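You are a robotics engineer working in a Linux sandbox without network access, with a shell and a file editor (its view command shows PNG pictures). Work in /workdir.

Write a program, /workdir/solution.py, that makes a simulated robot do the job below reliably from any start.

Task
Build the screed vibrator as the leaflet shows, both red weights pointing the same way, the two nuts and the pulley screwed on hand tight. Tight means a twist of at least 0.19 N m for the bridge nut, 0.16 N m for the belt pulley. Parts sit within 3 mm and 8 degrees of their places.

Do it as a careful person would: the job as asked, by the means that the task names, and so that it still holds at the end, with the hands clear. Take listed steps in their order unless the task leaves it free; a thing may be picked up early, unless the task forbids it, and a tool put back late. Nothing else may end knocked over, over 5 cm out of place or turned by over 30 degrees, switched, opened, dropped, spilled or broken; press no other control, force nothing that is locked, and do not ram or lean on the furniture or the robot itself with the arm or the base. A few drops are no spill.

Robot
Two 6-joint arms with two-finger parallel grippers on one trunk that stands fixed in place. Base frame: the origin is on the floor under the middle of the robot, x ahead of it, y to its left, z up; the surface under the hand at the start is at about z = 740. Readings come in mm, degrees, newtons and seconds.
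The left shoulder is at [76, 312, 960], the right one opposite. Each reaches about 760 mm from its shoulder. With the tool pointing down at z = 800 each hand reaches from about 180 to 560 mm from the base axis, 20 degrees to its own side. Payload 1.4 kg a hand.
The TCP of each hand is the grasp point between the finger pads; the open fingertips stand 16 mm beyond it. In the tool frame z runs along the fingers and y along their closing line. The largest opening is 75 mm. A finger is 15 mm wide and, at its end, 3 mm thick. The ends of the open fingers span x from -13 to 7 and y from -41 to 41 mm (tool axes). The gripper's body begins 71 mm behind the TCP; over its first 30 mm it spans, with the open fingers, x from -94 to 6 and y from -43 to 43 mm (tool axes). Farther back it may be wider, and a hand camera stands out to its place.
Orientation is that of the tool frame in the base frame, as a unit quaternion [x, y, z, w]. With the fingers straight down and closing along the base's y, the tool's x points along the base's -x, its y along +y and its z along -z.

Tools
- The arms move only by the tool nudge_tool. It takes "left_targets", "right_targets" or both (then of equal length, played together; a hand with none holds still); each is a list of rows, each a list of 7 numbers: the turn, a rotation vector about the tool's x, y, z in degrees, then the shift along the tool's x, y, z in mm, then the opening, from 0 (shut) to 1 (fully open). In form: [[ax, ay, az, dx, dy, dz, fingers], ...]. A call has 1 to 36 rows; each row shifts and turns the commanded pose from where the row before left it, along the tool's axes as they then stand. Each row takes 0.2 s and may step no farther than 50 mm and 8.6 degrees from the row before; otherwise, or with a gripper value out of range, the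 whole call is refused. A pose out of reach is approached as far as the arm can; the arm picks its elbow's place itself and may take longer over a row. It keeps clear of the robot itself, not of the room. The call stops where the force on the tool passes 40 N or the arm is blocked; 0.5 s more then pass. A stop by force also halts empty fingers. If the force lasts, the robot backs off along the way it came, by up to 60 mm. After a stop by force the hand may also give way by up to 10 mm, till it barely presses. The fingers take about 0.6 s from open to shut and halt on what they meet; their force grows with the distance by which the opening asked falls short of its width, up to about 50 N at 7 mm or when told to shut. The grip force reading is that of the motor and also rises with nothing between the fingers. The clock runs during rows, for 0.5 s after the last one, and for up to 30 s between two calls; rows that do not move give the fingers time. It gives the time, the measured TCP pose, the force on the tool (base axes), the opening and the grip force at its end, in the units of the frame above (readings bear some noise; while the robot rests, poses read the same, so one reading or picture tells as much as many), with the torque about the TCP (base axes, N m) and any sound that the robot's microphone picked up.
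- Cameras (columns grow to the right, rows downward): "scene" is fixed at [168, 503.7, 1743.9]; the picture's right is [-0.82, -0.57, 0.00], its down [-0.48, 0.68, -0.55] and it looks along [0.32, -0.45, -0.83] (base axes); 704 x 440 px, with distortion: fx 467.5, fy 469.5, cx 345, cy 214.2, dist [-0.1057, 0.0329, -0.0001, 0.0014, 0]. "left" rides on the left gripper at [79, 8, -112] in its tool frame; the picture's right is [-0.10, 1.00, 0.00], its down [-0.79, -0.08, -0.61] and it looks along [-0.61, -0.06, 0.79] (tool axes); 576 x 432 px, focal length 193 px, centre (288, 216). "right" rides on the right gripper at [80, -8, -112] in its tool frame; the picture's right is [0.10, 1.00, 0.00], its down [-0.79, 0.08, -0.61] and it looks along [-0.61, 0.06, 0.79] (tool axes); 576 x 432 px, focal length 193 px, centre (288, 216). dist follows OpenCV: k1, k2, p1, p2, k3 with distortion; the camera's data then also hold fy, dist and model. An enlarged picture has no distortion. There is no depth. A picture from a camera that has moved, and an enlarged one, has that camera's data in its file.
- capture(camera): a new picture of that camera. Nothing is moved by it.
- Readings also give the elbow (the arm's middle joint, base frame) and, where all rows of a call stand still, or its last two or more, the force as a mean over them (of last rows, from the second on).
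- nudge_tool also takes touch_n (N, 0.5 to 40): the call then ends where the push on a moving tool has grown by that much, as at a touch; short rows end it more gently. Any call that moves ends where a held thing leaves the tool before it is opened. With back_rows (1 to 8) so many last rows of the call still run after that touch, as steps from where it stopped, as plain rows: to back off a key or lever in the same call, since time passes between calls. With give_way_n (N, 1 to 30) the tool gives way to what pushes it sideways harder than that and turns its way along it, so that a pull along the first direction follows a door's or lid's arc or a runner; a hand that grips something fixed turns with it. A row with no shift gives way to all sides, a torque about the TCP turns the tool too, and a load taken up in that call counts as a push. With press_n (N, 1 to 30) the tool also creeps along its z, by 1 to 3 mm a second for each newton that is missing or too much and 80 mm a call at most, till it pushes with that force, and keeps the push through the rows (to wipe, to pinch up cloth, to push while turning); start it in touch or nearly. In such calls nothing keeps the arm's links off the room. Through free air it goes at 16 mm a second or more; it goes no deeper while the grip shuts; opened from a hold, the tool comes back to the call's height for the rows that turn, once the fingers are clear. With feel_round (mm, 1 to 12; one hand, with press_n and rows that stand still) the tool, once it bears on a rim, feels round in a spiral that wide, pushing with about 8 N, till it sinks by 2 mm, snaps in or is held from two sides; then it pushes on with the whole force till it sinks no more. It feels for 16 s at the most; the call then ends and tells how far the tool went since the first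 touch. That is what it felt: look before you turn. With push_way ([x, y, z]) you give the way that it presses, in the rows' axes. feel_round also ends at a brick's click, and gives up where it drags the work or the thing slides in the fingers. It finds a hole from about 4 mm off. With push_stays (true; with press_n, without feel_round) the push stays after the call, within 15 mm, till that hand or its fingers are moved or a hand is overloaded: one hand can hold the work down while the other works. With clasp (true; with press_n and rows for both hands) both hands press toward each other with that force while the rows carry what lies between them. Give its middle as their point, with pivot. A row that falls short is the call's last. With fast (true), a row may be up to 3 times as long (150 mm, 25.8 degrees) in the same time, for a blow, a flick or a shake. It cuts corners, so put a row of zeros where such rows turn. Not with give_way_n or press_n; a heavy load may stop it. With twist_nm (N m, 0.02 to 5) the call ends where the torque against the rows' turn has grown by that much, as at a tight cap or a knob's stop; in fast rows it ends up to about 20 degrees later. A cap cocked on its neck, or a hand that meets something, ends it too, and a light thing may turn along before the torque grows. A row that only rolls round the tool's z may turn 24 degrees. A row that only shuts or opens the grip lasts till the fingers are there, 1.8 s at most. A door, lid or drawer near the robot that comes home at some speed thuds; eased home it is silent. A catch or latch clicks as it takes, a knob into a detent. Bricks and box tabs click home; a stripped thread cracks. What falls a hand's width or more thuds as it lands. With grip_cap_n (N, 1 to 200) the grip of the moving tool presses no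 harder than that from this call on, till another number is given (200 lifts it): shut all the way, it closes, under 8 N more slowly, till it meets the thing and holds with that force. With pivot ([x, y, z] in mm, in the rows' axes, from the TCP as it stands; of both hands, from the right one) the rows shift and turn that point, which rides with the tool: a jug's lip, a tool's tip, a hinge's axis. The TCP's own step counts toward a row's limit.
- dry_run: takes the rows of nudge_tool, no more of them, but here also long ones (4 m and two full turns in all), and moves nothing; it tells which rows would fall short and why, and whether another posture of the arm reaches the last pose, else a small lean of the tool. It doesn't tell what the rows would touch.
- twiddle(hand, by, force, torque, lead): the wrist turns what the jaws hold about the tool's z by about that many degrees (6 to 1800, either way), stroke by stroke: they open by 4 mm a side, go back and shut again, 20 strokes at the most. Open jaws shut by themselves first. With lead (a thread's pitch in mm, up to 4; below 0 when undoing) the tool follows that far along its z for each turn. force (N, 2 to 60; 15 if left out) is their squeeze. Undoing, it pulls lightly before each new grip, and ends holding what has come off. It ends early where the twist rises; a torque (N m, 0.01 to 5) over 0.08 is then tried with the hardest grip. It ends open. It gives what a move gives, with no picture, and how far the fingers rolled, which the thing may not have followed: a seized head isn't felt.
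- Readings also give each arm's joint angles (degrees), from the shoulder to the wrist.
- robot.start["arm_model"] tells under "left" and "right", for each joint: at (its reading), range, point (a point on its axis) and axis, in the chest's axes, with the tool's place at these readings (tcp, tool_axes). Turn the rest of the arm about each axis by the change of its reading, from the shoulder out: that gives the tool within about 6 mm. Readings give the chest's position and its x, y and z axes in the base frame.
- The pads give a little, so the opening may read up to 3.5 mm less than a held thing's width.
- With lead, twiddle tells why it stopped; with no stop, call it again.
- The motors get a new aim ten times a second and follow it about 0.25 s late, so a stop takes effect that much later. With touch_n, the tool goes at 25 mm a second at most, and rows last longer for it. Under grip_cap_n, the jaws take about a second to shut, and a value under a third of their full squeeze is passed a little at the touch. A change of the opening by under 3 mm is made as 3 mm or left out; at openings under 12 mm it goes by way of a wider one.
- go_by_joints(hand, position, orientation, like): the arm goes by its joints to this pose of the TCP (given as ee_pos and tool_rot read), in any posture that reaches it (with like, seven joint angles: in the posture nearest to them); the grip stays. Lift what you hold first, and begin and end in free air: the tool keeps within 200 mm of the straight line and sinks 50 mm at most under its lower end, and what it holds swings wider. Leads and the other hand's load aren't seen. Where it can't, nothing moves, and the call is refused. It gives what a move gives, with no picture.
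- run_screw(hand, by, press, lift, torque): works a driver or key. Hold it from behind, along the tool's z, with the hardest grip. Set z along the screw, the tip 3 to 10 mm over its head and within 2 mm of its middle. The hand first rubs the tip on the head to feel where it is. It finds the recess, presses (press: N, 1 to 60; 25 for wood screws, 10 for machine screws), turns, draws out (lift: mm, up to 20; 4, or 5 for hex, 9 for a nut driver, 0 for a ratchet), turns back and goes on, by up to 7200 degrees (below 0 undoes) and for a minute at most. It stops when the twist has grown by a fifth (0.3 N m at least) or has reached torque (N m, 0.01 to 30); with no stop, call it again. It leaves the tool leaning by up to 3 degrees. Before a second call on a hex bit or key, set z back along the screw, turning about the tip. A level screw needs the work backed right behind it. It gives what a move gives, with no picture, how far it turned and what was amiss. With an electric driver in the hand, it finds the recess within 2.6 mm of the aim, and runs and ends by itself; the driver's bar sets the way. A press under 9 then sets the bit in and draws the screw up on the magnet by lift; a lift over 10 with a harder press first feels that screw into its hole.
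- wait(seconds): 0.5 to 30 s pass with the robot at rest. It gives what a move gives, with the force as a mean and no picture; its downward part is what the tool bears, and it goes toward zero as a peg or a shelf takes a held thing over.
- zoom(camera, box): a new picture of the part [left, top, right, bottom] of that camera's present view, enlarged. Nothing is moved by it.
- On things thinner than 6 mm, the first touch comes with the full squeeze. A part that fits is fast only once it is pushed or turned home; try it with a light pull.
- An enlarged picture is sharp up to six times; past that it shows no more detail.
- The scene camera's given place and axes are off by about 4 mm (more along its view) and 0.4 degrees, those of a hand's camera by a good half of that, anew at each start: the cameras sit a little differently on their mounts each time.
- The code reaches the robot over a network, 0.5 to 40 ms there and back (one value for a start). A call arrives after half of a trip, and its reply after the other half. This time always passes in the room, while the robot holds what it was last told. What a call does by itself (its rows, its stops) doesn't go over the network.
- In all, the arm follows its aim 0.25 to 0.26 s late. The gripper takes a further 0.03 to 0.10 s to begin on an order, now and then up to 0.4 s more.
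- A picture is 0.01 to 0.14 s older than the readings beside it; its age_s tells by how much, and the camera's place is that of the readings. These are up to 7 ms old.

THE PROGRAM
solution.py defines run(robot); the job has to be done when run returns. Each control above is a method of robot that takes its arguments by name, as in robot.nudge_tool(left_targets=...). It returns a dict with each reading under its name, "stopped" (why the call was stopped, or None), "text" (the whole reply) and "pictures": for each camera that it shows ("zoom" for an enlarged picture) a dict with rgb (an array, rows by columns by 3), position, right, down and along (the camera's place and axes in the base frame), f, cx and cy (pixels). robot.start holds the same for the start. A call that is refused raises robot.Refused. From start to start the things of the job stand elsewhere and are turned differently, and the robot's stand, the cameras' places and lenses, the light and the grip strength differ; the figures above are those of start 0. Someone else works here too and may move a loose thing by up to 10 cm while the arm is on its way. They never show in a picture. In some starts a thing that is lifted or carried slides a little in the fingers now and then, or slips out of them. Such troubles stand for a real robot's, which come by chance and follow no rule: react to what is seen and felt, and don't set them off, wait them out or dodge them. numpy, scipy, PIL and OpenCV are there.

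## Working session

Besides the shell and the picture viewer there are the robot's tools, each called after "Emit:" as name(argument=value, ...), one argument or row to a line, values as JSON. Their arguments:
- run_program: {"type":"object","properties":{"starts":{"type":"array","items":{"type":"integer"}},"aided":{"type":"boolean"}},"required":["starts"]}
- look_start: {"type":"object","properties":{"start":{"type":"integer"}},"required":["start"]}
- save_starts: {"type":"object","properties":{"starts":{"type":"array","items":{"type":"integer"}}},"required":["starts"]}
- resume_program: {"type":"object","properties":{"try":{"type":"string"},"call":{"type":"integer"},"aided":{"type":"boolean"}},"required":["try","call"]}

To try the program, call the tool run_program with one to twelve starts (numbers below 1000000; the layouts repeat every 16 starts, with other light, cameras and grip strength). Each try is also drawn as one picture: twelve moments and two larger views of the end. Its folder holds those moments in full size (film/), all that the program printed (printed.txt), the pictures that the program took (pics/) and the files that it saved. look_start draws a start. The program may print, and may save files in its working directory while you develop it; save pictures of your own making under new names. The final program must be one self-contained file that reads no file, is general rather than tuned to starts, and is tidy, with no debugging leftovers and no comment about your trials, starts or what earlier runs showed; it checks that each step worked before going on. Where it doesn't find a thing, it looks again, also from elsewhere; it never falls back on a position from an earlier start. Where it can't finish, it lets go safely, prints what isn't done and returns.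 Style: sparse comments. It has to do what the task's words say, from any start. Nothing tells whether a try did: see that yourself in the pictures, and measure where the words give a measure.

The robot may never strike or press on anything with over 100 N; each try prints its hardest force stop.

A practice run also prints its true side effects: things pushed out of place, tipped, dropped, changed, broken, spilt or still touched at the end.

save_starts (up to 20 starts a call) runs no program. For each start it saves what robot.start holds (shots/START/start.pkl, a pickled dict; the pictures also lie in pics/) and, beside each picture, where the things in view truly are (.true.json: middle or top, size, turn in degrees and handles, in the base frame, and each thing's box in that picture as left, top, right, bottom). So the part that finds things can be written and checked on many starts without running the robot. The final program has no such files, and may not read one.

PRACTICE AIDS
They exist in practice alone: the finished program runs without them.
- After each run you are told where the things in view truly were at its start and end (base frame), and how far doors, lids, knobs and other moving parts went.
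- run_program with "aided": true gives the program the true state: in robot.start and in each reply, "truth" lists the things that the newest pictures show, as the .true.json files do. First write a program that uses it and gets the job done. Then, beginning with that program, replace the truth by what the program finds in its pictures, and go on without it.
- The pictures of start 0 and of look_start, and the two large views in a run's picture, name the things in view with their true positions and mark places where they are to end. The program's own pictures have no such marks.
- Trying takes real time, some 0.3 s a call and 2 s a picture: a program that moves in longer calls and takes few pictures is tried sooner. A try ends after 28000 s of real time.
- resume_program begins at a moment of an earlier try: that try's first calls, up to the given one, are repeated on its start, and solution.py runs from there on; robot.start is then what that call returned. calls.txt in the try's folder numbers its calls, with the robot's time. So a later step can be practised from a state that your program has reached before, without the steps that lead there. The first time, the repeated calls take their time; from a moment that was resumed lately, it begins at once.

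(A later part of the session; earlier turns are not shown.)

```bash
cd /workdir; cat src/e_bench.py src/f_survey.py
```

```text
# ---------------------------------------------------------------- what is where

@dataclass(eq=False)
class Part:
    kind: Kind
    pose: np.ndarray
    state: str = "loose"         # loose, held, fitted, lost or fixture
    in_hand: np.ndarray = None

    def middle(self):
        return apply(self.pose, (*self.kind.middle, self.kind.height / 2))

    def boxes(self):
        return [(self.pose @ T, half, radius) for T, half, radius in self.kind.boxes]


ROBOT_BOXES = [box(130, 402, 700, 880, at=(52, 0)), drum(45, 860, 1800),
               *(drum(50, 860, 1010, (60, 300 * s)) for s in (-1, 1))]


def posture(side, swing, reach, height, tilt):
    """Joint angles with the TCP that far from the shoulder, at that height over the bench."""
    p = shoulder(side) * (1, 1, 0) + rz(swing) @ (reach, 0, NOMINAL_BENCH + height)
    return inverse(side, frame(tool_axes(swing, tilt), p))


def yellow(rgb):
    r, g, b = cv2.GaussianBlur(rgb, (0, 0), 1).astype(float).transpose(2, 0, 1) + 1
    return (b < 0.3 * r) & (g > 0.6 * r) & (g < 0.95 * r) & (r > 70)


class Bench:
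    """Knows the base, the parts and the obstacles, and moves the hands among them."""

    def __init__(self, robot):
        self.robot = robot
        self.hands = [Hand(robot, name) for name in SIDE]
        self.base, self.level = None, NOMINAL_BENCH
        self.parts, self.clutter, self.sightings = [], [], []
        self.ground = None    # lines around the bench top

    def obstacles(self, without=(), robot=True):
        boxes = self.clutter + ROBOT_BOXES * robot
        for part in [self.base, *self.parts]:
            if part and part.state not in ("held", "lost") and part not in without:
                boxes += part.boxes()
        return Obstacles(boxes, self.level)

    def supports(self, points, margin):
        return (points[:, :2] @ self.ground[:, :2].T + self.ground[:, 2]).max(1) < -margin

    def screens(self, view, without=()):
        """The things that may hide others in this view."""
        into = inv(view.hand.camera(view))
        return [(p.kind.shape, into @ p.pose) for p in [self.base, *self.parts]
                if p and p.state not in ("held", "lost") and p not in without
                and view.covers(apply(into, p.middle() + 0.7 * p.kind.radius * np.r_[np.eye(3), -np.eye(3)])).any()]

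    # ---- calibration

    def calibrate(self):
        """Fits the joint offsets and the base's pose to all sightings of the base and of parts on the bench."""
        yaw0, origin = bearing_of(self.base.pose[:, 0]), self.base.pose[:3, 3].copy()
        spread = np.tile([2.5] * 6 + [0.25] * 3 + [0.8] * 3, 2)

        def adopt(x):
            self.base.pose, self.level = frame(rz(yaw0 + x[3]), origin + x[:3]), origin[2] + x[2]
            for hand, v in zip(self.hands, x[4:].reshape(2, 12)):
                hand.offsets, hand.flange, hand.fix = v[:6], frame(rot(v[6:9]), v[9:]), np.eye(4)

        def misses(x):
            adopt(x)
            out = [x[4:] / spread, [(self.level - NOMINAL_BENCH) / 4]]
            for hand, joints, seen, is_base in self.sightings:
                T = hand.model(joints) @ hand.eye @ seen
                if is_base:
                    E = inv(self.base.pose) @ T
                    out += [np.degrees([E[2, 1], E[0, 2], E[1, 0]]) / 0.2, E[:3, 3] / 1.2]
                else:
                    out += [np.degrees(T[:2, 2]) / 0.8, [(T[2, 3] - self.level) / 1.5]]
            return np.concatenate(out)

        x = np.r_[np.zeros(4), np.ravel([np.r_[h.offsets, rotvec(h.flange), h.flange[:3, 3]] for h in self.hands])]
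        fit = least_squares(misses, x, loss="soft_l1", f_scale=2.0, max_nfev=25, ftol=1e-4, x_scale="jac")
        adopt(fit.x)
        log("cal", len(self.sightings), self.base.pose[:3, 3], bearing_of(self.base.pose[:, 0]), fit.fun[25:].std())  #DBG

    def spot_base(self):
        """The biggest yellow patch on the bench."""
        best, cell = (5000.0, None), 4.0
        x, y = np.meshgrid(np.arange(-100, 900, cell), np.arange(-900, 900, cell))
        ground = np.dstack([x, y, np.full(x.shape, NOMINAL_BENCH + 12)])
        near = np.hypot(x - 60, abs(y) - 300) < 680
        for swing, tilt in ((-15, 28), (25, 28), (-15, 12), (25, 12), (60, 20)):
            for hand in self.hands:
                hand.swing([posture(hand.side, swing * hand.side, 290, 330, tilt)])
                view = hand.zoom(0, 0, 576)
                X = apply(inv(hand.camera(view)), ground)
                mask = (view.sample(view.pixels(X), yellow(view.rgb).astype(np.uint8)) > 0) & view.covers(X) & near
                mask = cv2.morphologyEx(mask.astype(np.uint8), cv2.MORPH_CLOSE, np.ones((5, 5)))
                count, labels = cv2.connectedComponents(mask)
                for label in range(1, count):
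                    if (labels == label).sum() * cell ** 2 > best[0]:
                        best = (labels == label).sum() * cell ** 2, ground[labels == label].mean(0)
                self.park(hand)
            log("yellow", swing, tilt, best)  #DBG
            if best[0] > 14000:
                break
        if best[1] is None:
            raise Trouble("the base plate is not in sight")
        return best[1] * (1, 1, 0) + NOMINAL_BENCH * UP

    def viewpoint(self, hand, point, turn, tilt, roll, height):
        """Joints that bring the point into the free part of the picture, or None."""
        radial = bearing_of(point - shoulder(hand.side))
        for more in range(0, 46, 5):
            R = tool_axes(radial + turn * (1 - more / 60), tilt + more) @ rx(roll)
            ray = R @ (-0.26, 0, 0.97)
            eye = R @ hand.eye[:3, 3]
            if ray[2] > -0.35:
                break
            T = frame(R, point - eye + ray * (height + eye[2]) / ray[2])
            far = norm((T[:3, 3] - shoulder(hand.side))[:2]) > 215
            if hand.margin(T) > 4 and far and Obstacles(ROBOT_BOXES, 0).clearance(apply(T, BODY_CLOUD)) > 30:
                return hand.joints_for(T)
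        return None

    def sight_base(self, hand, radius, turns, lifts):
        view = hand.look(self.base.pose[:3, 3] + 35 * UP, 105 + radius / 2)
        guess = inv(hand.camera(view)) @ self.base.pose
        fit = view.locate(BASE, guess, radius, (6, 6, 10, 30, 30, 30), turns, lifts, cell=2.2, count=4)
        log("base", hand.name, fit.quality, fit.seen)  #DBG
        keep("base", view, BASE.shape, fit.pose)  #DBG
        if fit.quality < 0.58 or fit.seen < 0.5:
            return False
        if not self.sightings:
            T = hand.camera(view) @ fit.pose
            if T[:2, 0] @ T[:2, 3] < 0:
                fit.pose, T = fit.pose @ spin(180), T @ spin(180)
            self.base.pose = frame(rz(bearing_of(T[:, 0])), T[:3, 3])
        self.sightings.append((hand, view.joints, fit.pose, True))
        self.calibrate()
        return True

    def get_bearings(self):
        for hand in self.hands:
            hand.set_jaws(FULL_OPENING)
        self.base = Part(BASE, shift(*self.spot_base()), "fixture")
        views = [(0, 15, 0, 210), (35, 15, 0, 190), (-35, 15, 0, 190), (0, -5, 0, 190), (0, 38, 0, 180),
                 (15, 20, 22, 230), (-15, 20, -22, 230), (0, 10, 0, 280)]
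        for hand in sorted(self.hands, key=lambda h: norm(shoulder(h.side) - self.base.pose[:3, 3])):
            good, knows_fingers = 0, False
            for spec in views:
                joints = self.viewpoint(hand, self.base.pose[:3, 3], *spec)
                if joints is None:
                    continue
                hand.swing([joints], rest=3)
                knows_fingers = knows_fingers or hand.find_fingers()
                turns = range(0, 180, 5) if not self.sightings else range(-8, 9, 4) if good < 2 else (-2, 2)
                good += self.sight_base(hand, 90 if good == 0 else 35, turns, (-24, -12, 0, 12, 24) if good < 2 else (-8, 0, 8))
                if good == 7:
                    break
            self.park(hand)
        if len(self.sightings) < 3:
            raise Trouble("the base plate could not be measured")

    # ---- moving about

    def cloud(self, hand):
        points = gripper_cloud(hand.opening)
        return np.vstack([points, apply(hand.held.in_hand, hand.held.kind.surface)]) if hand.held else points

    def raised(self, hand, joints, rise):
        """The posture with the tool higher up, drawn in or tilted as far as the joints need it."""
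        T = forward(hand.side, joints)
        inward = -rz(joints[0])[:, 0]
        for back in range(0, 80, 5):
            q = inverse(hand.side, shift(*(rise * UP + back * inward)) @ T)
            if q[2] > 28 or rise == 0:
                break
        q[3] = min(q[3], 84)
        return q

    def travel(self, hand, joints, rest=2):
        """Goes to a posture over the lowest route that is clear."""
        for other in self.hands:
            if other is not hand:
                self.park(other)
        self.route(hand, joints, rest)

    def route(self, hand, joints, rest):
        obstacles, cloud = self.obstacles(), self.cloud(hand)
        start = inverse(hand.side, hand.reading)

        def gap(q):
            points = apply(hand.model(q), cloud)
            return min(obstacles.clearance(points), points[:, 2].min() - self.level)

        def slack(waypoints):
            worst = np.inf
            for a, b in zip([start, *waypoints], waypoints):
                n = int(max(abs(b - a)[:3].max() / 2.5, abs(b - a).max() / 6)) + 1
                for i in range(1, n + 1):
                    q = a + (b - a) * i / n
                    wanted = min(28, *(g - 2 + 0.5 * abs(q - end).max() for end, g in ends))
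                    worst = min(worst, gap(q) - wanted)
                    if worst < best[0]:
                        return worst
            return worst

        ends, best = [(q, gap(q)) for q in (start, joints)], (-np.inf, None)
        heights = [hand.model(q)[2, 3] - self.level for q in (start, joints)]
        for level in (0, 90, 130, 175, 220, 270):
            waypoints = [self.raised(hand, q, level - h) for q, h in zip((start, joints), heights) if level > h + 5] + [joints]
            best = max(best, (slack(waypoints), waypoints), key=lambda b: b[0])
            if best[0] >= 0:
                break
        if best[0] < -14:
            raise Trouble("there is no clear way for the arm")
        if hand.swing(best[1], rest):
            raise Trouble("the arm was stopped on its way")

    def park(self, hand):
        if not hand.parked:
            joints = posture(hand.side, 75 * hand.side, 260, 320, 15)
            self.route(hand, joints, 0)
            hand.parked = True




# ---------------------------------------------------------------- finding the parts

CELL = 6.0
FARTHEST = 770.0


class Colours:
    """Redness, blueness and lightness of a picture, relative to the wood of the bench."""

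    def __init__(self, rgb):
        c = np.log(cv2.GaussianBlur(rgb, (0, 0), 1.0).astype(np.float32) + 6)
        red, blue, light = c[..., 0] - c[..., 1], c[..., 2] - c[..., 1], c[..., 1]
        likely = (red > 0.07) & (red < 0.5) & (blue < -0.22) & (blue > -0.75) & (light > 3.9)
        enough = likely.mean() > 0.04
        self.red, self.blue, light = (v - (np.median(v[likely]) if enough else 9) for v in (red, blue, light))
        woody = (abs(self.red) < 0.075) & (abs(self.blue) < 0.2) & (light > -0.6) & (light < 0.45)
        woody = cv2.morphologyEx(woody.astype(np.uint8), cv2.MORPH_OPEN, np.ones((3, 3)))
        _, labels, stats, _ = cv2.connectedComponentsWithStats(woody, connectivity=4)
        self.wood = (stats[:, cv2.CC_STAT_AREA] > 0.015 * woody.size)[labels] & (woody > 0)

    def suit(self, kind, mask):
        filled = mask & ~self.wood
        if filled.sum() < (0.2 if kind.name in ("shaft", "block") else 0.5) * max(mask.sum(), 20):
            return False
        red, brass = (self.red[filled] > 0.3).mean() > 0.45, (self.blue[filled] < -0.22).mean() > 0.4
        if kind is BLOCK:
            return not red
        return red == (kind is WEIGHT) and (red or brass == (kind is SPACER))


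class Survey:
    """Finds the loose things and the clutter as what is not bare wood."""

    def __init__(self, bench):
        self.bench = bench
        self.grid = np.stack(np.meshgrid(np.arange(-250, 1000, CELL), np.arange(-1200, 1200, CELL), 0), -1)[:, :, 0]
        self.reach = np.hypot(self.grid[..., 0] - 60, abs(self.grid[..., 1]) - 300)
        self.seen, self.bare = (np.zeros(self.reach.shape, bool) for _ in range(2))

    def missing(self):
        there = [part.kind.name for part in self.bench.parts if part.state != "lost"]
        return [name for name, count in PARTS_LIST.items() if there.count(name) < count]

    def sweep(self, stations):
        bench = self.bench
        for hand in bench.hands:
            for swing, reach, height, tilt in stations:
                joints = posture(hand.side, swing * hand.side, reach, height, tilt)
                if norm((shoulder(hand.side) + rz(joints[0]) @ (reach + 90, 0, 0) - bench.base.pose[:3, 3])[:2]) < 640:
                    hand.fix, hand.jaws = np.eye(4), FULL_OPENING
                    bench.travel(hand, joints, rest=3)
                    self.look_around(hand)

    def everything(self):
        for turn in (0, 18, -12):
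            stations = [(swing + turn, *rest) for i, swing in enumerate((-38, 0, 38, 76))
                        for rest in ((280, 290, 6), (470, 275, 20))[::-1 if i % 2 else 1]]
            self.sweep(stations)
            self.map_clutter()
            if not self.missing():
                return
        raise Trouble("not found: " + ", ".join(self.missing()))

    def look_around(self, hand):
        view, bench = hand.zoom(108, 0, 360), self.bench
        camera, colours = hand.camera(view), Colours(view.rgb)
        fingers = view.silhouette(view.blockers, 4)
        X = apply(inv(camera), self.grid + bench.level * UP)
        uv = view.pixels(X)
        seen = view.covers(X) & (view.sample(uv, fingers.astype(np.uint8)) == 0) & (X[..., 2] < 800)
        self.seen |= seen
        self.bare |= seen & (view.sample(uv, colours.wood.astype(np.uint8)) > 0)
        for part in bench.parts:
            mask = view.silhouette([(part.kind.shape, inv(camera) @ part.pose)]) & ~fingers
            if part.state == "loose" and mask.sum() > 200 and colours.wood[mask].mean() > 0.9:
                part.state = "lost"
        tried = []
        while spots := [s for s in self.blobs(view, colours, fingers) if all(norm(s[0] - uv) > 8 for uv in tried)]:
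            tried.append(spots[0][0])
            self.identify(hand, view, colours, *spots[0])
        keep_mask("around", view, colours, bench, tried)  #DBG

    def on_level(self, view, uv, height):
        camera = view.hand.camera(view)
        rays = np.c_[(np.atleast_2d(uv) - view.centre) / view.f, np.ones(np.size(uv) // 2)] @ camera[:3, :3].T
        return camera[:3, 3] + rays * (self.bench.level + height - camera[2, 3]) / np.minimum(rays[:, 2:], -0.01)

    def blobs(self, view, colours, fingers):
        """Middle (pixel) and radius (mm) of the patches that no known thing explains, biggest first."""
        _, labels, stats, _ = cv2.connectedComponentsWithStats((~colours.wood & ~fingers).astype(np.uint8))
        known = view.silhouette(self.bench.screens(view), 6)
        near = np.isin(labels, labels[known])
        odd = (labels > 0) & ~known & ((stats[:, cv2.CC_STAT_AREA] < 20000)[labels] | near)
        count, labels = cv2.connectedComponents(cv2.morphologyEx(odd.astype(np.uint8), cv2.MORPH_OPEN, np.ones((4, 4))))
        found = []
        for label in range(1, count):
            uv = np.argwhere(labels == label)[:, ::-1].astype(float)
            ground = self.on_level(view, uv[::3], 10)[:, :2]
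            middle = ground.mean(0)
            radius = np.linalg.norm(ground - middle, axis=1).max()
            inside = uv.min() > 2 and (view.size - uv.max(0)).min() > 3
            within = min(norm(middle - shoulder(side)[:2]) for side in (-1, 1)) < FARTHEST + radius
            steep = norm(middle - view.hand.camera(view)[:2, 3]) < 1.6 * (view.hand.camera(view)[2, 3] - self.bench.level)
            if len(uv) > 50 and 8 < radius < 150 and inside and within and steep:
                found.append((len(uv), uv.mean(0), radius))
        return [hit[1:] for hit in sorted(found, key=lambda hit: -hit[0])]

    def identify(self, hand, wide, colours, uv, radius):
        bench = self.bench
        view = hand.look(self.on_level(wide, uv, 10)[0], radius + 22)
        into, others, best = inv(hand.camera(view)), bench.screens(view), (0.0, None, None)
        for kind in (BEARING, SHAFT, LYING_SHAFT, WEIGHT, SPACER, BRIDGE, NUT, PULLEY, BLOCK):
            if radius < 0.25 * kind.radius:
                continue
            spot = self.on_level(wide, uv, kind.height * 0.6)[0] * (1, 1, 0) + bench.level * UP
            slack = min(radius, 50) + 0.3 * max(kind.radius, kind.height / 2)
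            turns = np.arange(0, kind.period or 1, min(10, 300 / kind.radius))
            fit = view.locate(kind, into @ shift(*spot) @ inv(shift(*kind.middle)), slack, (0.8, 0.8, 8, 12, 12, 4), turns,
                              (-4, 4), max(1.0, slack / 35), others)
            if fit.quality > best[0] and fit.seen > 0.5 and colours.suit(kind, wide.silhouette([(kind.shape, fit.pose)])):
                best = fit.quality, kind, fit.pose
            log("   try", kind.name, fit.quality, fit.seen)  #DBG
        quality, kind, pose = best
        log("blob", self.on_level(wide, uv, 10)[0], radius, kind and kind.name, quality)  #DBG
        if kind: keep("blob", view, kind.shape, pose, others)  #DBG
        if quality > 0.58:
            self.enter(Part(kind, upright(inv(into) @ pose)))

    def enter(self, new):
        """Takes a sighting for the nearest part that it can be, else for a new one."""
        mates = [part for part in self.bench.parts if part.kind.name == new.kind.name]

        def away(part):
            return norm((part.middle() - new.middle())[:2])

        near = [part for part in mates if away(part) < 26 and part.state in ("loose", "lost")]
        lost = [part for part in mates if part.state == "lost"]
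        if not near and not lost and len(mates) < PARTS_LIST.get(new.kind.name, 1):
            self.bench.parts.append(new)
        elif choice := near or lost or [part for part in mates if part.state == "loose" and away(part) < 130]:
            part = min(choice, key=away)
            part.kind, part.pose, part.state = new.kind, new.pose, "loose"

    def map_clutter(self):
        """What hides the bench from every side counts as a tall obstacle."""
        bench = self.bench
        _, labels, stats, _ = cv2.connectedComponentsWithStats(self.bare.astype(np.uint8))
        top = labels == 1 + stats[1:, cv2.CC_STAT_AREA].argmax()
        bench.ground, bench.clutter = ConvexHull(self.grid[top][:, :2]).equations, []
        hidden = self.seen & ~self.bare & (self.reach < FARTHEST + 100) & (self.reach > 300)
        hidden[hidden] = bench.supports(self.grid[hidden], 0)
        hidden[hidden] = bench.obstacles().gaps(self.grid[hidden] + (bench.level + 5) * UP).min(0) > 12
        count, labels, stats, _ = cv2.connectedComponentsWithStats(cv2.erode(hidden.astype(np.uint8), np.ones((3, 3))))
        for label in range(1, count):
            if stats[label, cv2.CC_STAT_AREA] * CELL ** 2 > 2500:
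                cells = self.grid[labels == label]
                for x, y in np.unique(cells[:, :2] // (4 * CELL), axis=0):
                    part = cells[(cells[:, :2] // (4 * CELL) == (x, y)).all(1), :2]
                    half = np.ptp(part, axis=0) / 2 + 1.5 * CELL
                    bench.clutter.append(box(*half, bench.level, bench.level + 240, CELL, (part.min(0) + part.max(0)) / 2))
        log("clutter", len(bench.clutter))  #DBG
```

```bash
cd /workdir; cat src/g_plan.py src/h_skills.py; cat dev/dbg.py dev/x.py dev/off.py dev/m6.py
```

```text
# ---------------------------------------------------------------- choosing grips

PAD = np.array([-1.0, 0.0, 9.0])
FINGERTIP = np.array([(FINGER_FRONT, 0, 15.0), (-7.5, 0, 15.0)])
HOVER = 45.0
TILTS = (8, 15, 22, 29, 36, 42)
BEST_RATE = 15.6


def grip_on(kind, turn, tilt, tip):
    """The tool's pose in the part's axes."""
    R = tool_axes(turn, tilt)
    p = (*kind.grip_at, 0) - R @ PAD
    return frame(R, (*p[:2], tip - (FINGERTIP @ R[2]).min()))


def turns_of(kind):
    return range(0, 360, kind.period or 10)


@dataclass
class Plan:
    score: float
    hand: Hand
    grip: np.ndarray
    gap: float = 0.0
    goal: np.ndarray = None


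class Planner:
    """Rates hand poses for one part among the things as they lie now."""

    def __init__(self, bench, part):
        self.bench, self.part, self.kind = bench, part, part.kind
        self.others, self.rated = bench.obstacles([part]), {}

    def rate(self, hand, T, opening, rises):
        """Higher is better; None if the hand cannot move along the upright line there."""
        key = hand.name, opening, rises, (T[:3] * (50, 50, 50, 1)).round().astype(int).tobytes()
        if key not in self.rated:
            self.rated[key] = None
            joints = [hand.joints_for(shift(z=rise) @ T) for rise in (rises[0], rises[-1])]
            margin = min(joint_margin(hand.side, q) for q in joints)
            if margin < 0:
                return None
            cloud = apply(T, gripper_cloud(opening))
            room = cloud[np.tile(FINGER_CLOUD[:, 2] < -10, 2).tolist() + [True] * len(BODY_CLOUD), 2].min() - self.bench.level - 3
            for rise in rises:
                room = min(room, self.others.clearance(cloud + rise * UP, 14))
                if room < 2.5:
                    return None
            self.rated[key] = (min(room, 12) - 0.5 * max(0, 7 - room) + 0.3 * min(margin, 12)
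                               - 0.02 * abs(joints[0][5]) - 0.02 * abs(joints[0][4]))
        return self.rated[key]

    def grips(self):
        own = Obstacles(self.kind.boxes, 0)
        for turn, tilt in product(self.kind.grip_turns or range(0, 360, 10), TILTS):
            grip = grip_on(self.kind, turn, tilt, self.kind.tip)
            if own.clearance(apply(grip, BODY_CLOUD)) > 4:
                yield grip, -0.08 * abs(tilt - 20)

    def picking(self, hand, grip, pose):
        """Score and gap beside each finger for taking the part from that pose, or None."""
        for gap, cost in ((7.0, 0), (4.0, 3)):
            score = self.rate(hand, pose @ grip, min(self.kind.width + 2 * gap, FULL_OPENING), (0, 14, HOVER))
            if score is not None:
                return score - cost, gap
        return None

    def placing(self, hand, grip, goals, rises):
        """Score and goal for the best of the goals, or None."""
        rated = [(self.rate(hand, goal @ grip, self.kind.width + 8, rises), goal) for goal in goals]
        return max((r for r in rated if r[0] is not None), key=lambda r: r[0], default=None)

    def starts(self, pose):
        return [Plan(found[0] + merit, hand, grip, gap=found[1]) for hand in self.bench.hands
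                for grip, merit in self.grips() if (found := self.picking(hand, grip, pose))]

    def finishes(self, goals, rises):
        return [Plan(found[0] + merit, hand, grip, goal=found[1]) for hand in self.bench.hands
                for grip, merit in self.grips() if (found := self.placing(hand, grip, goals, rises))]

    def from_pose(self, pose, finishes):
        """The best of these finishes that can begin at the pose."""
        best = None
        for plan in sorted(finishes, key=lambda p: -p.score):
            if best and plan.score + BEST_RATE < best.score:
                break
            found = self.picking(plan.hand, plan.grip, pose)
            if found and (not best or plan.score + found[0] > best.score):
                best = Plan(plan.score + found[0], plan.hand, plan.grip, found[1], plan.goal)
        return best

    def to_pose(self, pose, starts):
        """The best of these starts that can end at the pose on the bench, or at one that looks the same."""
        best, goals = None, [pose @ spin(turn) for turn in turns_of(self.kind)]
        for plan in sorted(starts, key=lambda p: -p.score):
            if best and plan.score + BEST_RATE < best.score + 1:
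                break
            found = self.placing(plan.hand, plan.grip, goals, (0, HOVER))
            if found and (not best or plan.score + found[0] > best.score):
                best = Plan(plan.score + found[0], plan.hand, plan.grip, plan.gap, found[1])
        return best

    def spots(self, sides):
        """Free places on the bench, those first that suit the arms on these sides."""
        grid = np.array(list(product(range(240, 640, 25), range(-600, 601, 25), [self.bench.level + 10])))
        room = self.others.gaps(grid).min(0) - self.kind.radius
        reach = np.array([np.linalg.norm((grid - shoulder(side))[:, :2], axis=1) for side in sides])
        cost = (abs(reach - 370).max(0) + 0.1 * np.linalg.norm(grid - self.part.middle(), axis=1) - 2 * np.minimum(room, 45))
        usable = (room > 14) & self.bench.supports(grid, self.kind.radius)
        return [p - 10 * UP for _, p in sorted(zip(cost[usable], grid[usable]), key=lambda pair: pair[0])]

    def detour(self, starts, finishes):
        """The first leg of a way over the bench, which changes the hand or the part's heading."""
        best, worth = None, -np.inf
        sides = {max(plans, key=lambda p: p.score).hand.side for plans in (starts, finishes)}
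        for n, spot in enumerate(self.spots(sides)[:60:2]):
            for yaw in range(0, self.kind.period or 1, 15):
                pose = frame(rz(yaw), spot) @ inv(shift(*self.kind.middle))
                second = self.from_pose(pose, finishes)
                first = second and self.to_pose(pose, starts)
                if first and first.score + second.score > worth:
                    best, worth = first, first.score + second.score
            if best and n >= 3:
                break
        return best
# ---------------------------------------------------------------- handling parts

class Worker:
    def __init__(self, bench):
        self.bench = bench

    def sight(self, hand, part, radius):
        """Looks at a loose part and updates its pose; tells whether it was there."""
        kind, bench = part.kind, self.bench
        view = hand.look(part.middle(), max(kind.radius, kind.height / 2) + radius + 3)
        camera = hand.camera(view)
        wide = radius > 8
        turns = (0,) if not kind.period else range(0, kind.period, 6) if wide else (-4, 0, 4)
        others = bench.screens(view, [part])
        fit = view.locate(kind, inv(camera) @ part.pose, radius, (0.7, 0.7, 6, 9, 9, 4), turns,
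                          (-4, 0, 4) if wide else (0,), max(0.6, kind.radius / 60), others)
        log("sight", kind.name, fit.quality, fit.seen, (camera @ fit.pose)[:3, 3] - part.pose[:3, 3], lean_of(camera @ fit.pose))  #DBG
        keep("sight", view, kind.shape, fit.pose, others)  #DBG
        if fit.quality < 0.5 or fit.seen < 0.35:
            return False
        if not kind.period:
            fit.pose = fit.pose @ spin(bearing_of(part.pose[:, 0]) - bearing_of((camera @ fit.pose)[:, 0]))
        else:
            fit.pose = fit.pose @ spin(kind.period * round(wrap(bearing_of(part.pose[:, 0]) - bearing_of((camera @ fit.pose)[:, 0])) / kind.period))
        part.pose = upright(camera @ fit.pose)
        self.sighting = (hand, view.joints, fit.pose, False)
        return True

    def inspect(self, hand):
        """Measures how the held part sits in the fingers."""
        part, kind = hand.held, hand.held.kind
        if abs(hand.opening - kind.width + 1.5) > 4:
            raise Slipped(f"the {kind.name} is not in the fingers")
        view = hand.look(apply(hand.pose() @ part.in_hand, (*kind.middle, kind.height / 2)), max(kind.radius, kind.height / 2) + 7)
        view.blockers.pop()
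        guess = inv(hand.eye) @ part.in_hand
        fit = view.refine(kind.shape, guess, (3, 3, 3, 3, 3, 3), (9, 7, 5, 4, 3, 2, 1.5, 1, 1))
        if fit.quality < 0.7:
            wider = view.locate(kind, guess, 7, (5, 5, 5, 4, 4, 4), lifts=(-3, 0, 3), cell=0.5, count=4)
            fit = max(fit, wider, key=lambda f: f.quality)
        keep("held", view, kind.shape, fit.pose)  #DBG
        moved = inv(guess) @ fit.pose
        log("held", kind.name, fit.quality, fit.seen, moved[:3, 3], rotvec(moved), hand.opening)  #DBG
        if fit.quality < 0.45:
            raise Slipped(f"the {kind.name} sits askew in the fingers")
        part.in_hand = hand.eye @ fit.pose

    def take(self, part, plan):
        hand, kind, bench = plan.hand, part.kind, self.bench
        hand.fix = np.eye(4)
        hand.jaws = min(kind.width + 2 * plan.gap, FULL_OPENING)
        bench.travel(hand, hand.joints_for(shift(z=HOVER) @ part.pose @ plan.grip))
        if not self.sight(hand, part, 25):
            return False
        bench.sightings.append(self.sighting)
        for rise, within in ((HOVER, 2.5), (max(kind.height - kind.tip, 8) + 7 if kind is not SHAFT else 25, 1.2)):
            hand.settle(shift(z=rise) @ part.pose @ plan.grip, within)
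        if not self.sight(hand, part, 6):
            return False
        goal = part.pose @ plan.grip
        hand.settle(shift(z=rise) @ goal, 1.5)
        hand.settle(shift(z=3) @ goal, 2.5, 2, 6)
        hand.settle(goal, 1.0, 4)
        log("grip error", *hand.error(goal))  #DBG
        part.in_hand = inv(hand.pose()) @ part.pose
        part.in_hand[1, 3] = inv(plan.grip)[1, 3]
        hand.set_jaws(0)
        hand.held, part.state = part, "held"
        hand.slide(shift(z=HOVER - 10), 8, rest=1)
        self.inspect(hand)
        return True

    def orient(self, hand):
        """Corrects the hand's pose by a picture of the base."""
        bench = self.bench
        view = hand.look(bench.base.pose[:3, 3] + 45 * UP, 105)
        others, guess = bench.screens(view, [bench.base]), inv(hand.camera(view)) @ bench.base.pose
        fit = view.refine(BASE.shape, guess, (2, 2, 2, 6, 6, 6), (5, 4, 3, 2, 1.5, 1, 1), others)
        if fit.quality < 0.65:
            fit = max(fit, view.locate(BASE, guess, 15, (2, 2, 2, 6, 6, 6), (-2, 0, 2), (-5, 0, 5), 1.5, others), key=lambda f: f.quality)
        keep("orient", view, BASE.shape, fit.pose, others)  #DBG
        log("orient", fit.quality, fit.seen, (inv(guess) @ fit.pose)[:3, 3], rotvec(inv(guess) @ fit.pose))  #DBG
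        if fit.quality < 0.45:
            raise Trouble("the base plate is not recognised")
        hand.fix = bench.base.pose @ inv(hand.model(view.joints) @ hand.eye @ fit.pose)

    def offset(self, hand, goal):
        """Where the held part is, in the axes of its goal: shift and turn."""
        E = inv(goal) @ hand.pose() @ hand.held.in_hand
        return E[:3, 3], rotvec(E)

    def aim(self, hand, goal, within, tries=7, rise=14):
        """Brings the held part to rest at the goal, by pictures."""
        self.orient(hand)
        for attempt in range(tries):
            T = hand.pose() @ hand.held.in_hand
            miss, turn = goal[:3, 3] - T[:3, 3], rotvec(goal @ inv(T))
            gain = 1.0 if attempt < 2 or norm(miss[:2]) > 2 else 0.6
            turn *= gain * (attempt < 2 or norm(turn) > 0.8)
            if hand.swoop(hand.corrected(shift(*(T[:3, 3] + gain * miss)) @ frame(rot(turn)) @ shift(*-T[:3, 3])), rise):
                raise Trouble("the arm was stopped")
            self.orient(hand)
            miss, turn = self.offset(hand, goal)
            log("aim", miss, turn)  #DBG
            if norm(miss[:2]) < within and abs(miss[2]) < 2.5 and norm(turn) < 1.3:
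                return True
        return False

# ======== development only ========
import pickle, os, time, glob, json
np.set_printoptions(precision=2,suppress=True,linewidth=170)
def draw(view,shape,T,im=None,scale=1.5,others=(),col=None):
    if im is None: im=cv2.resize(view.rgb,None,fx=scale,fy=scale,interpolation=cv2.INTER_CUBIC)
    P,D,_=view.edges(shape,T,others)
    if len(P):
        X=apply(T,P); uv=view.pixels(X); n=(view.pixels(X+.2*D@T[:3,:3].T)-uv)[:,::-1]*(1,-1); n/=np.linalg.norm(n,axis=1)[:,None]+1e-9
        d,w=view.match(uv,n,1.)
        for p,q in zip((uv+.5)*scale-.5,w): cv2.circle(im,tuple(np.round(p*16).astype(int)),14,col or ((0,255,0) if q>.3 else (255,0,255)),-1,cv2.LINE_AA,4)
    return im
T0=time.time(); CALLS=[]; KEPT=[0]
QUIET=set()
def log(*a):
    if a[0] in QUIET: return
    print(f'[{len(CALLS)}]',*[(round(x,2) if isinstance(x,float) else x) for x in a],flush=True)
def keep(name,view,shape,T,others=()):
    KEPT[0]+=1
    os.makedirs('k',exist_ok=True)
    cv2.imwrite(f'k/{len(CALLS):04d}_{name}.jpg',draw(view,shape,T,others=others)[...,::-1],[1,88])
class Rec:
    def __init__(s,robot):
        s.r=robot; s.start=robot.start; s.Refused=robot.Refused; s.truth=robot.start.get('truth')
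    def __getattr__(s,n):
        f=getattr(s.r,n)
        def g(**k):
            t=time.time(); r=f(**k)
            d={a:b for a,b in r.items() if a!='pictures'}; d['pictures']={a:{c:x for c,x in b.items() if c!='rgb'} for a,b in r.get('pictures',{}).items()}
            d['real']=time.time()-t; CALLS.append((n,k,d))
            if r.get('truth'): s.truth=r['truth']
            return r
        return g
def savelog(): pickle.dump(CALLS,open('log.pkl','wb'))
def extra(r): return [l for l in r['text'].split('\n') if not l.startswith(('left_','right_','chest','clock')) and 'joints allow' not in l]
KINDS={'sealed bearing':BEARING,'vibrator shaft':SHAFT,'eccentric weight':WEIGHT,'brass spacer':SPACER,'bearing bridge':BRIDGE,'bridge nut':NUT,'belt pulley':PULLEY,'shaft block':BLOCK}
def from_truth(t):
    k=KINDS[t['name']]
    return Part(k,frame(rz(t['yaw']+(30 if k is NUT else 0)),(*t['centre'][:2],740))@shift(*np.negative(k.middle)))
def seed(b,truth):
    b.parts=[from_truth(t) for t in truth if t['name'] in KINDS]
    if not any(p.kind is BLOCK for p in b.parts): b.parts.append(Part(BLOCK,b.base.pose@shift(80,200)))
def dump(b,name):
    st=dict(ground=b.ground,base=b.base.pose,level=b.level,clutter=b.clutter,parts=[('lying' if p.kind is LYING_SHAFT else p.kind.name,p.pose,p.state,p.in_hand) for p in b.parts],
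      sightings=[(h.name,*r) for h,*r in b.sightings],
      hands=[{**{k:v for k,v in h.__dict__.items() if k not in('robot','held','reply')},'held':b.parts.index(h.held) if h.held else None} for h in b.hands])
    pickle.dump(st,open(f'{name}.pkl','wb')); print('STATE',name,'call',len(CALLS),flush=True)
def restore(robot,path):
    st=pickle.load(open(path,'rb')); b=Bench.__new__(Bench); b.robot=robot; K={k.name:k for k in KINDS.values()}; K['lying']=LYING_SHAFT
    b.base=Part(BASE,st['base'],'fixture'); b.level=st['level']; b.clutter=st['clutter']
    b.parts=[Part(K[n],p,s,i) for n,p,s,i in st['parts']]; b.hands=[]
    for d in st['hands']:
        h=Hand.__new__(Hand); h.__dict__.update(d); h.robot=robot; h.held=None if d['held'] is None else b.parts[d['held']]; b.hands.append(h)
    b.ground=st.get('ground')
    H={h.name:h for h in b.hands}; b.sightings=[(H[n],*r) for n,*r in st['sightings']]
    return b
def tr(robot,name,near=(520,50)):
    c=[t for t in robot.truth or [] if t['name']==name]
    if not c: return None
    t=min(c,key=lambda t:norm(np.array(t['centre'])[:2]-near)); return [*t['centre'],t.get('tilt'),t['yaw']]

def keep_mask(name,view,colours,bench,tried):
    im=view.rgb.copy(); w=colours.wood; im[~w]=(im[~w]*.7+np.array((0,30,70))).astype(np.uint8)
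    im=cv2.resize(im,None,fx=1.5,fy=1.5)
    for shape,T in bench.screens(view): draw(view,shape,T,im)
    for uv in tried: cv2.drawMarker(im,tuple((uv*1.5).astype(int)),(255,0,0))
    os.makedirs('k',exist_ok=True); cv2.imwrite(f'k/{len(CALLS):04d}_{name}.jpg',im[...,::-1],[1,85])
def keep_map(sv,name='map'):
    im=np.zeros((*sv.seen.shape,3),np.uint8); im[sv.seen]=(90,90,90); im[sv.bare]=(70,130,170); b=sv.bench
    P=sv.grid.reshape(-1,3)+(b.level+5)*UP
    for boxes,col in ((b.clutter,(0,0,255)),([x for p in [b.base,*b.parts] for x in p.boxes()],(0,255,0))):
        for bx in boxes: im[(Obstacles([bx],0).gaps(P)[0]<0).reshape(sv.seen.shape)]=col
    os.makedirs('k',exist_ok=True); cv2.imwrite(f'k/{name}.png',cv2.resize(im.transpose(1,0,2)[::-1,::-1],None,fx=2,fy=2,interpolation=0))
NAMES={v:k for k,v in KINDS.items()}
def fetch(b,w,part,goals,rises,hover,fin0=None):
    for _ in range(6):
        t0=time.time(); P=Planner(b,part); fin=fin0 or P.finishes(goals,rises); plan=P.from_pose(part.pose,fin); direct=plan is not None
        if not direct: plan=P.detour(P.starts(part.pose),fin); log('detour',plan.goal[:3,3],bearing_of(plan.goal[:,0]),time.time()-t0)
        h=plan.hand
        log('plan',plan.hand.name,plan.score,plan.gap,180-lean_of(plan.grip),bearing_of(-(plan.goal@plan.grip)[:,0]))
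        try:
            assert w.take(part,plan)
            if not direct:
                b.travel(h,h.joints_for(shift(z=30)@plan.goal@inv(part.in_hand))); h.settle(shift(z=8)@plan.goal@inv(part.in_hand),1.5,3); down(h,12)
                part.pose=upright(h.pose()@part.in_hand); part.pose[2,3]=b.level; h.held=None; part.state='loose'; h.set_jaws(part.kind.width+14); h.slide(shift(z=55)); continue
            b.travel(h,h.joints_for(shift(z=hover)@plan.goal@inv(part.in_hand)))
            w.inspect(h); return plan
        except Slipped as e:
            log('SLIP',e); T=upright(h.pose()@part.in_hand); part.state='loose'; h.held=None
            h.set_jaws(part.kind.width+14); h.slide(shift(z=60)); h.zoom(0,0,576)
            d=b.base.pose[:3,3]-(520,50,740)
            t=min((t for t in b.robot.truth if t['name']==NAMES[part.kind]),key=lambda t:norm(np.array(t['centre'])[:2]-T[:2,3]+d[:2])); print(t)
            part.pose=shift(*d)@from_truth(t).pose
def show(w,h,goal,tag):
    w.orient(h); e=w.offset(h,goal); print(tag,e[0].round(1),e[1].round(1),tr(w.bench.robot,NAMES[h.held.kind]))
def down(h,d,step=3): h.play(between(h.command,shift(z=-d)@h.command,step,4))
def push(h,F,n=4):
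    qa=inverse(h.side,h.command); qb=inverse(h.side,h.reading)+h.lean(h.held.in_hand[:3,3],np.array([0,0,-F]))
    return h.drive([qa+(qb-qa)*min(1,k/n) for k in range(1,n+3)])
def letgo(w,h,up=40):
    part=h.held; push(h,0.5); part.pose=h.pose()@part.in_hand; h.held=None; part.state='fitted'
    h.set_jaws(part.kind.width+12); h.slide(shift(z=up),8); w.orient(h); w.sight(h,part,7)
    print('left at',(inv(w.bench.base.pose)@part.pose)[:3,3],bearing_of((inv(w.bench.base.pose)@part.pose)[:,0]),tr(w.bench.robot,NAMES[part.kind]))
def begin(robot):
    b=Bench(robot); b.get_bearings(); robot.capture(camera='scene'); truth=robot.truth
    seed(b,truth); blk=[t for t in truth if t['name']=='shaft block']
    if blk:
        d=(b.base.pose@shift(80,200))[:3,3]-np.r_[blk[0]['centre'][:2],740]
        for p in b.parts: p.pose=shift(*d)@p.pose
    return b
def thread_on(b,w,part,goals,top,within=1):
    rise=top+5-(goals[0][2,3]-b.level)
    plan=fetch(b,w,part,goals,tuple(np.linspace(0,rise+14,5)),rise+22); h=plan.hand; goal=plan.goal
    w.aim(h,shift(z=rise)@goal,within); show(w,h,goal,'hover')
    down(h,rise+4); show(w,h,goal,'down')
    for F in (3,3,6):
        z=w.offset(h,goal)[0][2]
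        if z<1: break
        push(h,F); show(w,h,goal,F)
        z2=w.offset(h,goal)[0][2]
        if 2<z2<z-3: push(h,.5); down(h,z2+2); show(w,h,goal,'down')
    w.inspect(h)
    letgo(w,h,40)
def sight_shaft(w,hand):
    b=w.bench; shaft=[p for p in b.parts if p.kind is SHAFT][0]
    stand=b.base.pose@shift(z=SEAT_FLOOR+.2)@spin(bearing_of((inv(b.base.pose)@shaft.pose)[:,0]))
    view=hand.look(apply(stand,(0,0,85)),32); into=inv(hand.camera(view)); others=b.screens(view,[shaft])
    poses=[into@stand@shift(z=6)@frame(rot(v))@shift(z=-6) for v in disc(6,1.5)]
    t=time.time()
    fit=view.find(SHAFT.shape[3:],poses,disc(1.5,.5)@(into@stand)[:3,:3].T,.4,(2,2,3,.5,.5,.5),others)
    keep('shaft',view,SHAFT.shape[3:],fit.pose,others)
    E=inv(stand)@inv(into)@fit.pose; log('shaft',fit.quality,fit.seen,E[:3,3],rotvec(E),apply(E,(0,0,95)),time.time()-t,tr(b.robot,'vibrator shaft'))
    shaft.pose=inv(into)@fit.pose
    return shaft.pose
def along(h,v,step=3): return h.play(between(h.command,shift(*v)@h.command,step,4))
TIPS=np.array([FINGER_FRONT-.7,0,14.6])
def pushp(h,F,point=TIPS,n=4,way=-UP):
    qa=inverse(h.side,h.command); qb=inverse(h.side,h.reading)+h.lean(point,F*way)
    return h.drive([qa+(qb-qa)*min(1,k/n) for k in range(1,n+3)])
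def tips_to(w,h,R,p,within=.8,rise=12):
    goal=frame(R,p-R@TIPS)
    for i in range(6):
        w.orient(h); miss,turn=h.error(goal,TIPS); log('tips',miss,turn)
        if norm(miss[:2])<within and abs(miss[2])<2 and i: return
        t=apply(h.pose(),TIPS); h.swoop(h.corrected(shift(*(t+miss*(1 if i<2 else .7)))@frame(rot(turn*(i<2)))@shift(*-t)),rise)
def about(p,a,dz=0): return shift(*p)@frame(rz(a),(0,0,dz))@shift(*np.negative(p))
def turn(h,p,angle,dz,step=8,rest=1,**o):
    here=h.pose(); lead=inverse(h.side,h.command)-inverse(h.side,h.reading); n=int(np.ceil(abs(angle)/step))
    qs=[h.joints_for(about(p,angle*i/n,dz*i/n)@here)+lead for i in range(1,n+1)]
    return h.drive(qs+qs[-1:]*rest,**o)
def heading(h): return bearing_of(h.pose()[:,1])-90
import sys;sys.path.insert(0,'/workdir/dev')
from lib import *
from PIL import Image
_c={}
def calls(run):
    if run not in _c: _c[run]=pickle.load(open(f'/workdir/runs/{run}/log.pkl','rb'))
    return _c[run]
def pic(run,i):
    """picture of the i-th (0-based) logged call"""
    p=list(calls(run)[i][2]['pictures'].values())[0]
    for f in sorted(glob.glob(f'/workdir/runs/{run}/pics/*.json')):
        if 'true' in f: continue
        d=json.load(open(f))
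        if np.allclose(d['position'],p['position']) and abs(d['f']-p['f'])<.01 and abs(d['cx']-p['cx'])<.01 and abs(d.get('age_s',0)-p.get('age_s',0))<1e-4:
            d['rgb']=np.array(Image.open(f[:-5]+'.png').convert('RGB')); return d
def view_at(b,run,i):
    n,k,d=calls(run)[i]; h=[h for h in b.hands if h.name==k['camera']][0]; h.note(d); return h,h.view_of(pic(run,i))
def run(robot):
    robot=Rec(robot); QUIET.update(['cal','base','yellow','fingers','orient','grip error','sight','aim','held','   try'])
    try:
        b=Bench(robot); b.get_bearings(); dump(b,'s0'); sv=Survey(b); t=time.process_time()
        try: sv.everything()
        finally:
            keep_map(sv); dump(b,'s1'); pickle.dump((sv.seen,sv.bare),open('sv.pkl','wb'))
            print('base',b.base.pose[:3,3],len(CALLS),time.process_time()-t,time.time()-T0)
            print(*[f'{p.kind.name} {p.middle().round()} {p.state};' for p in b.parts])
    finally: savelog()
```

```bash
cd /workdir; ls runs | tail -50; ls shots
```

```text
007_start10
007_start5
008_start0
008_start10
008_start13
008_start15
008_start5
008_start6
009_start0
010_start0
011_start0
012_start0
013_start0
014_start0
015_start0
016_start0
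017_start0
018_start0
019_start0
020_start0
021_start0
022_start0
023_start0
024_start0
025_start0
026_start0
026_start1
026_start2
026_start7
026_start8
027_start0
028_start0
029_start0
030_start0
031_start0
032_start0
033_start0
034_start0
035_start0
036_start0
037_start0
038_start0
039_start0
040_start0
041_start0
042_start0
043_start0
043_start10
043_start5
043_start6
0
1
10
11
12
13
14
15
2
3
4
5
6
7
8
9
```

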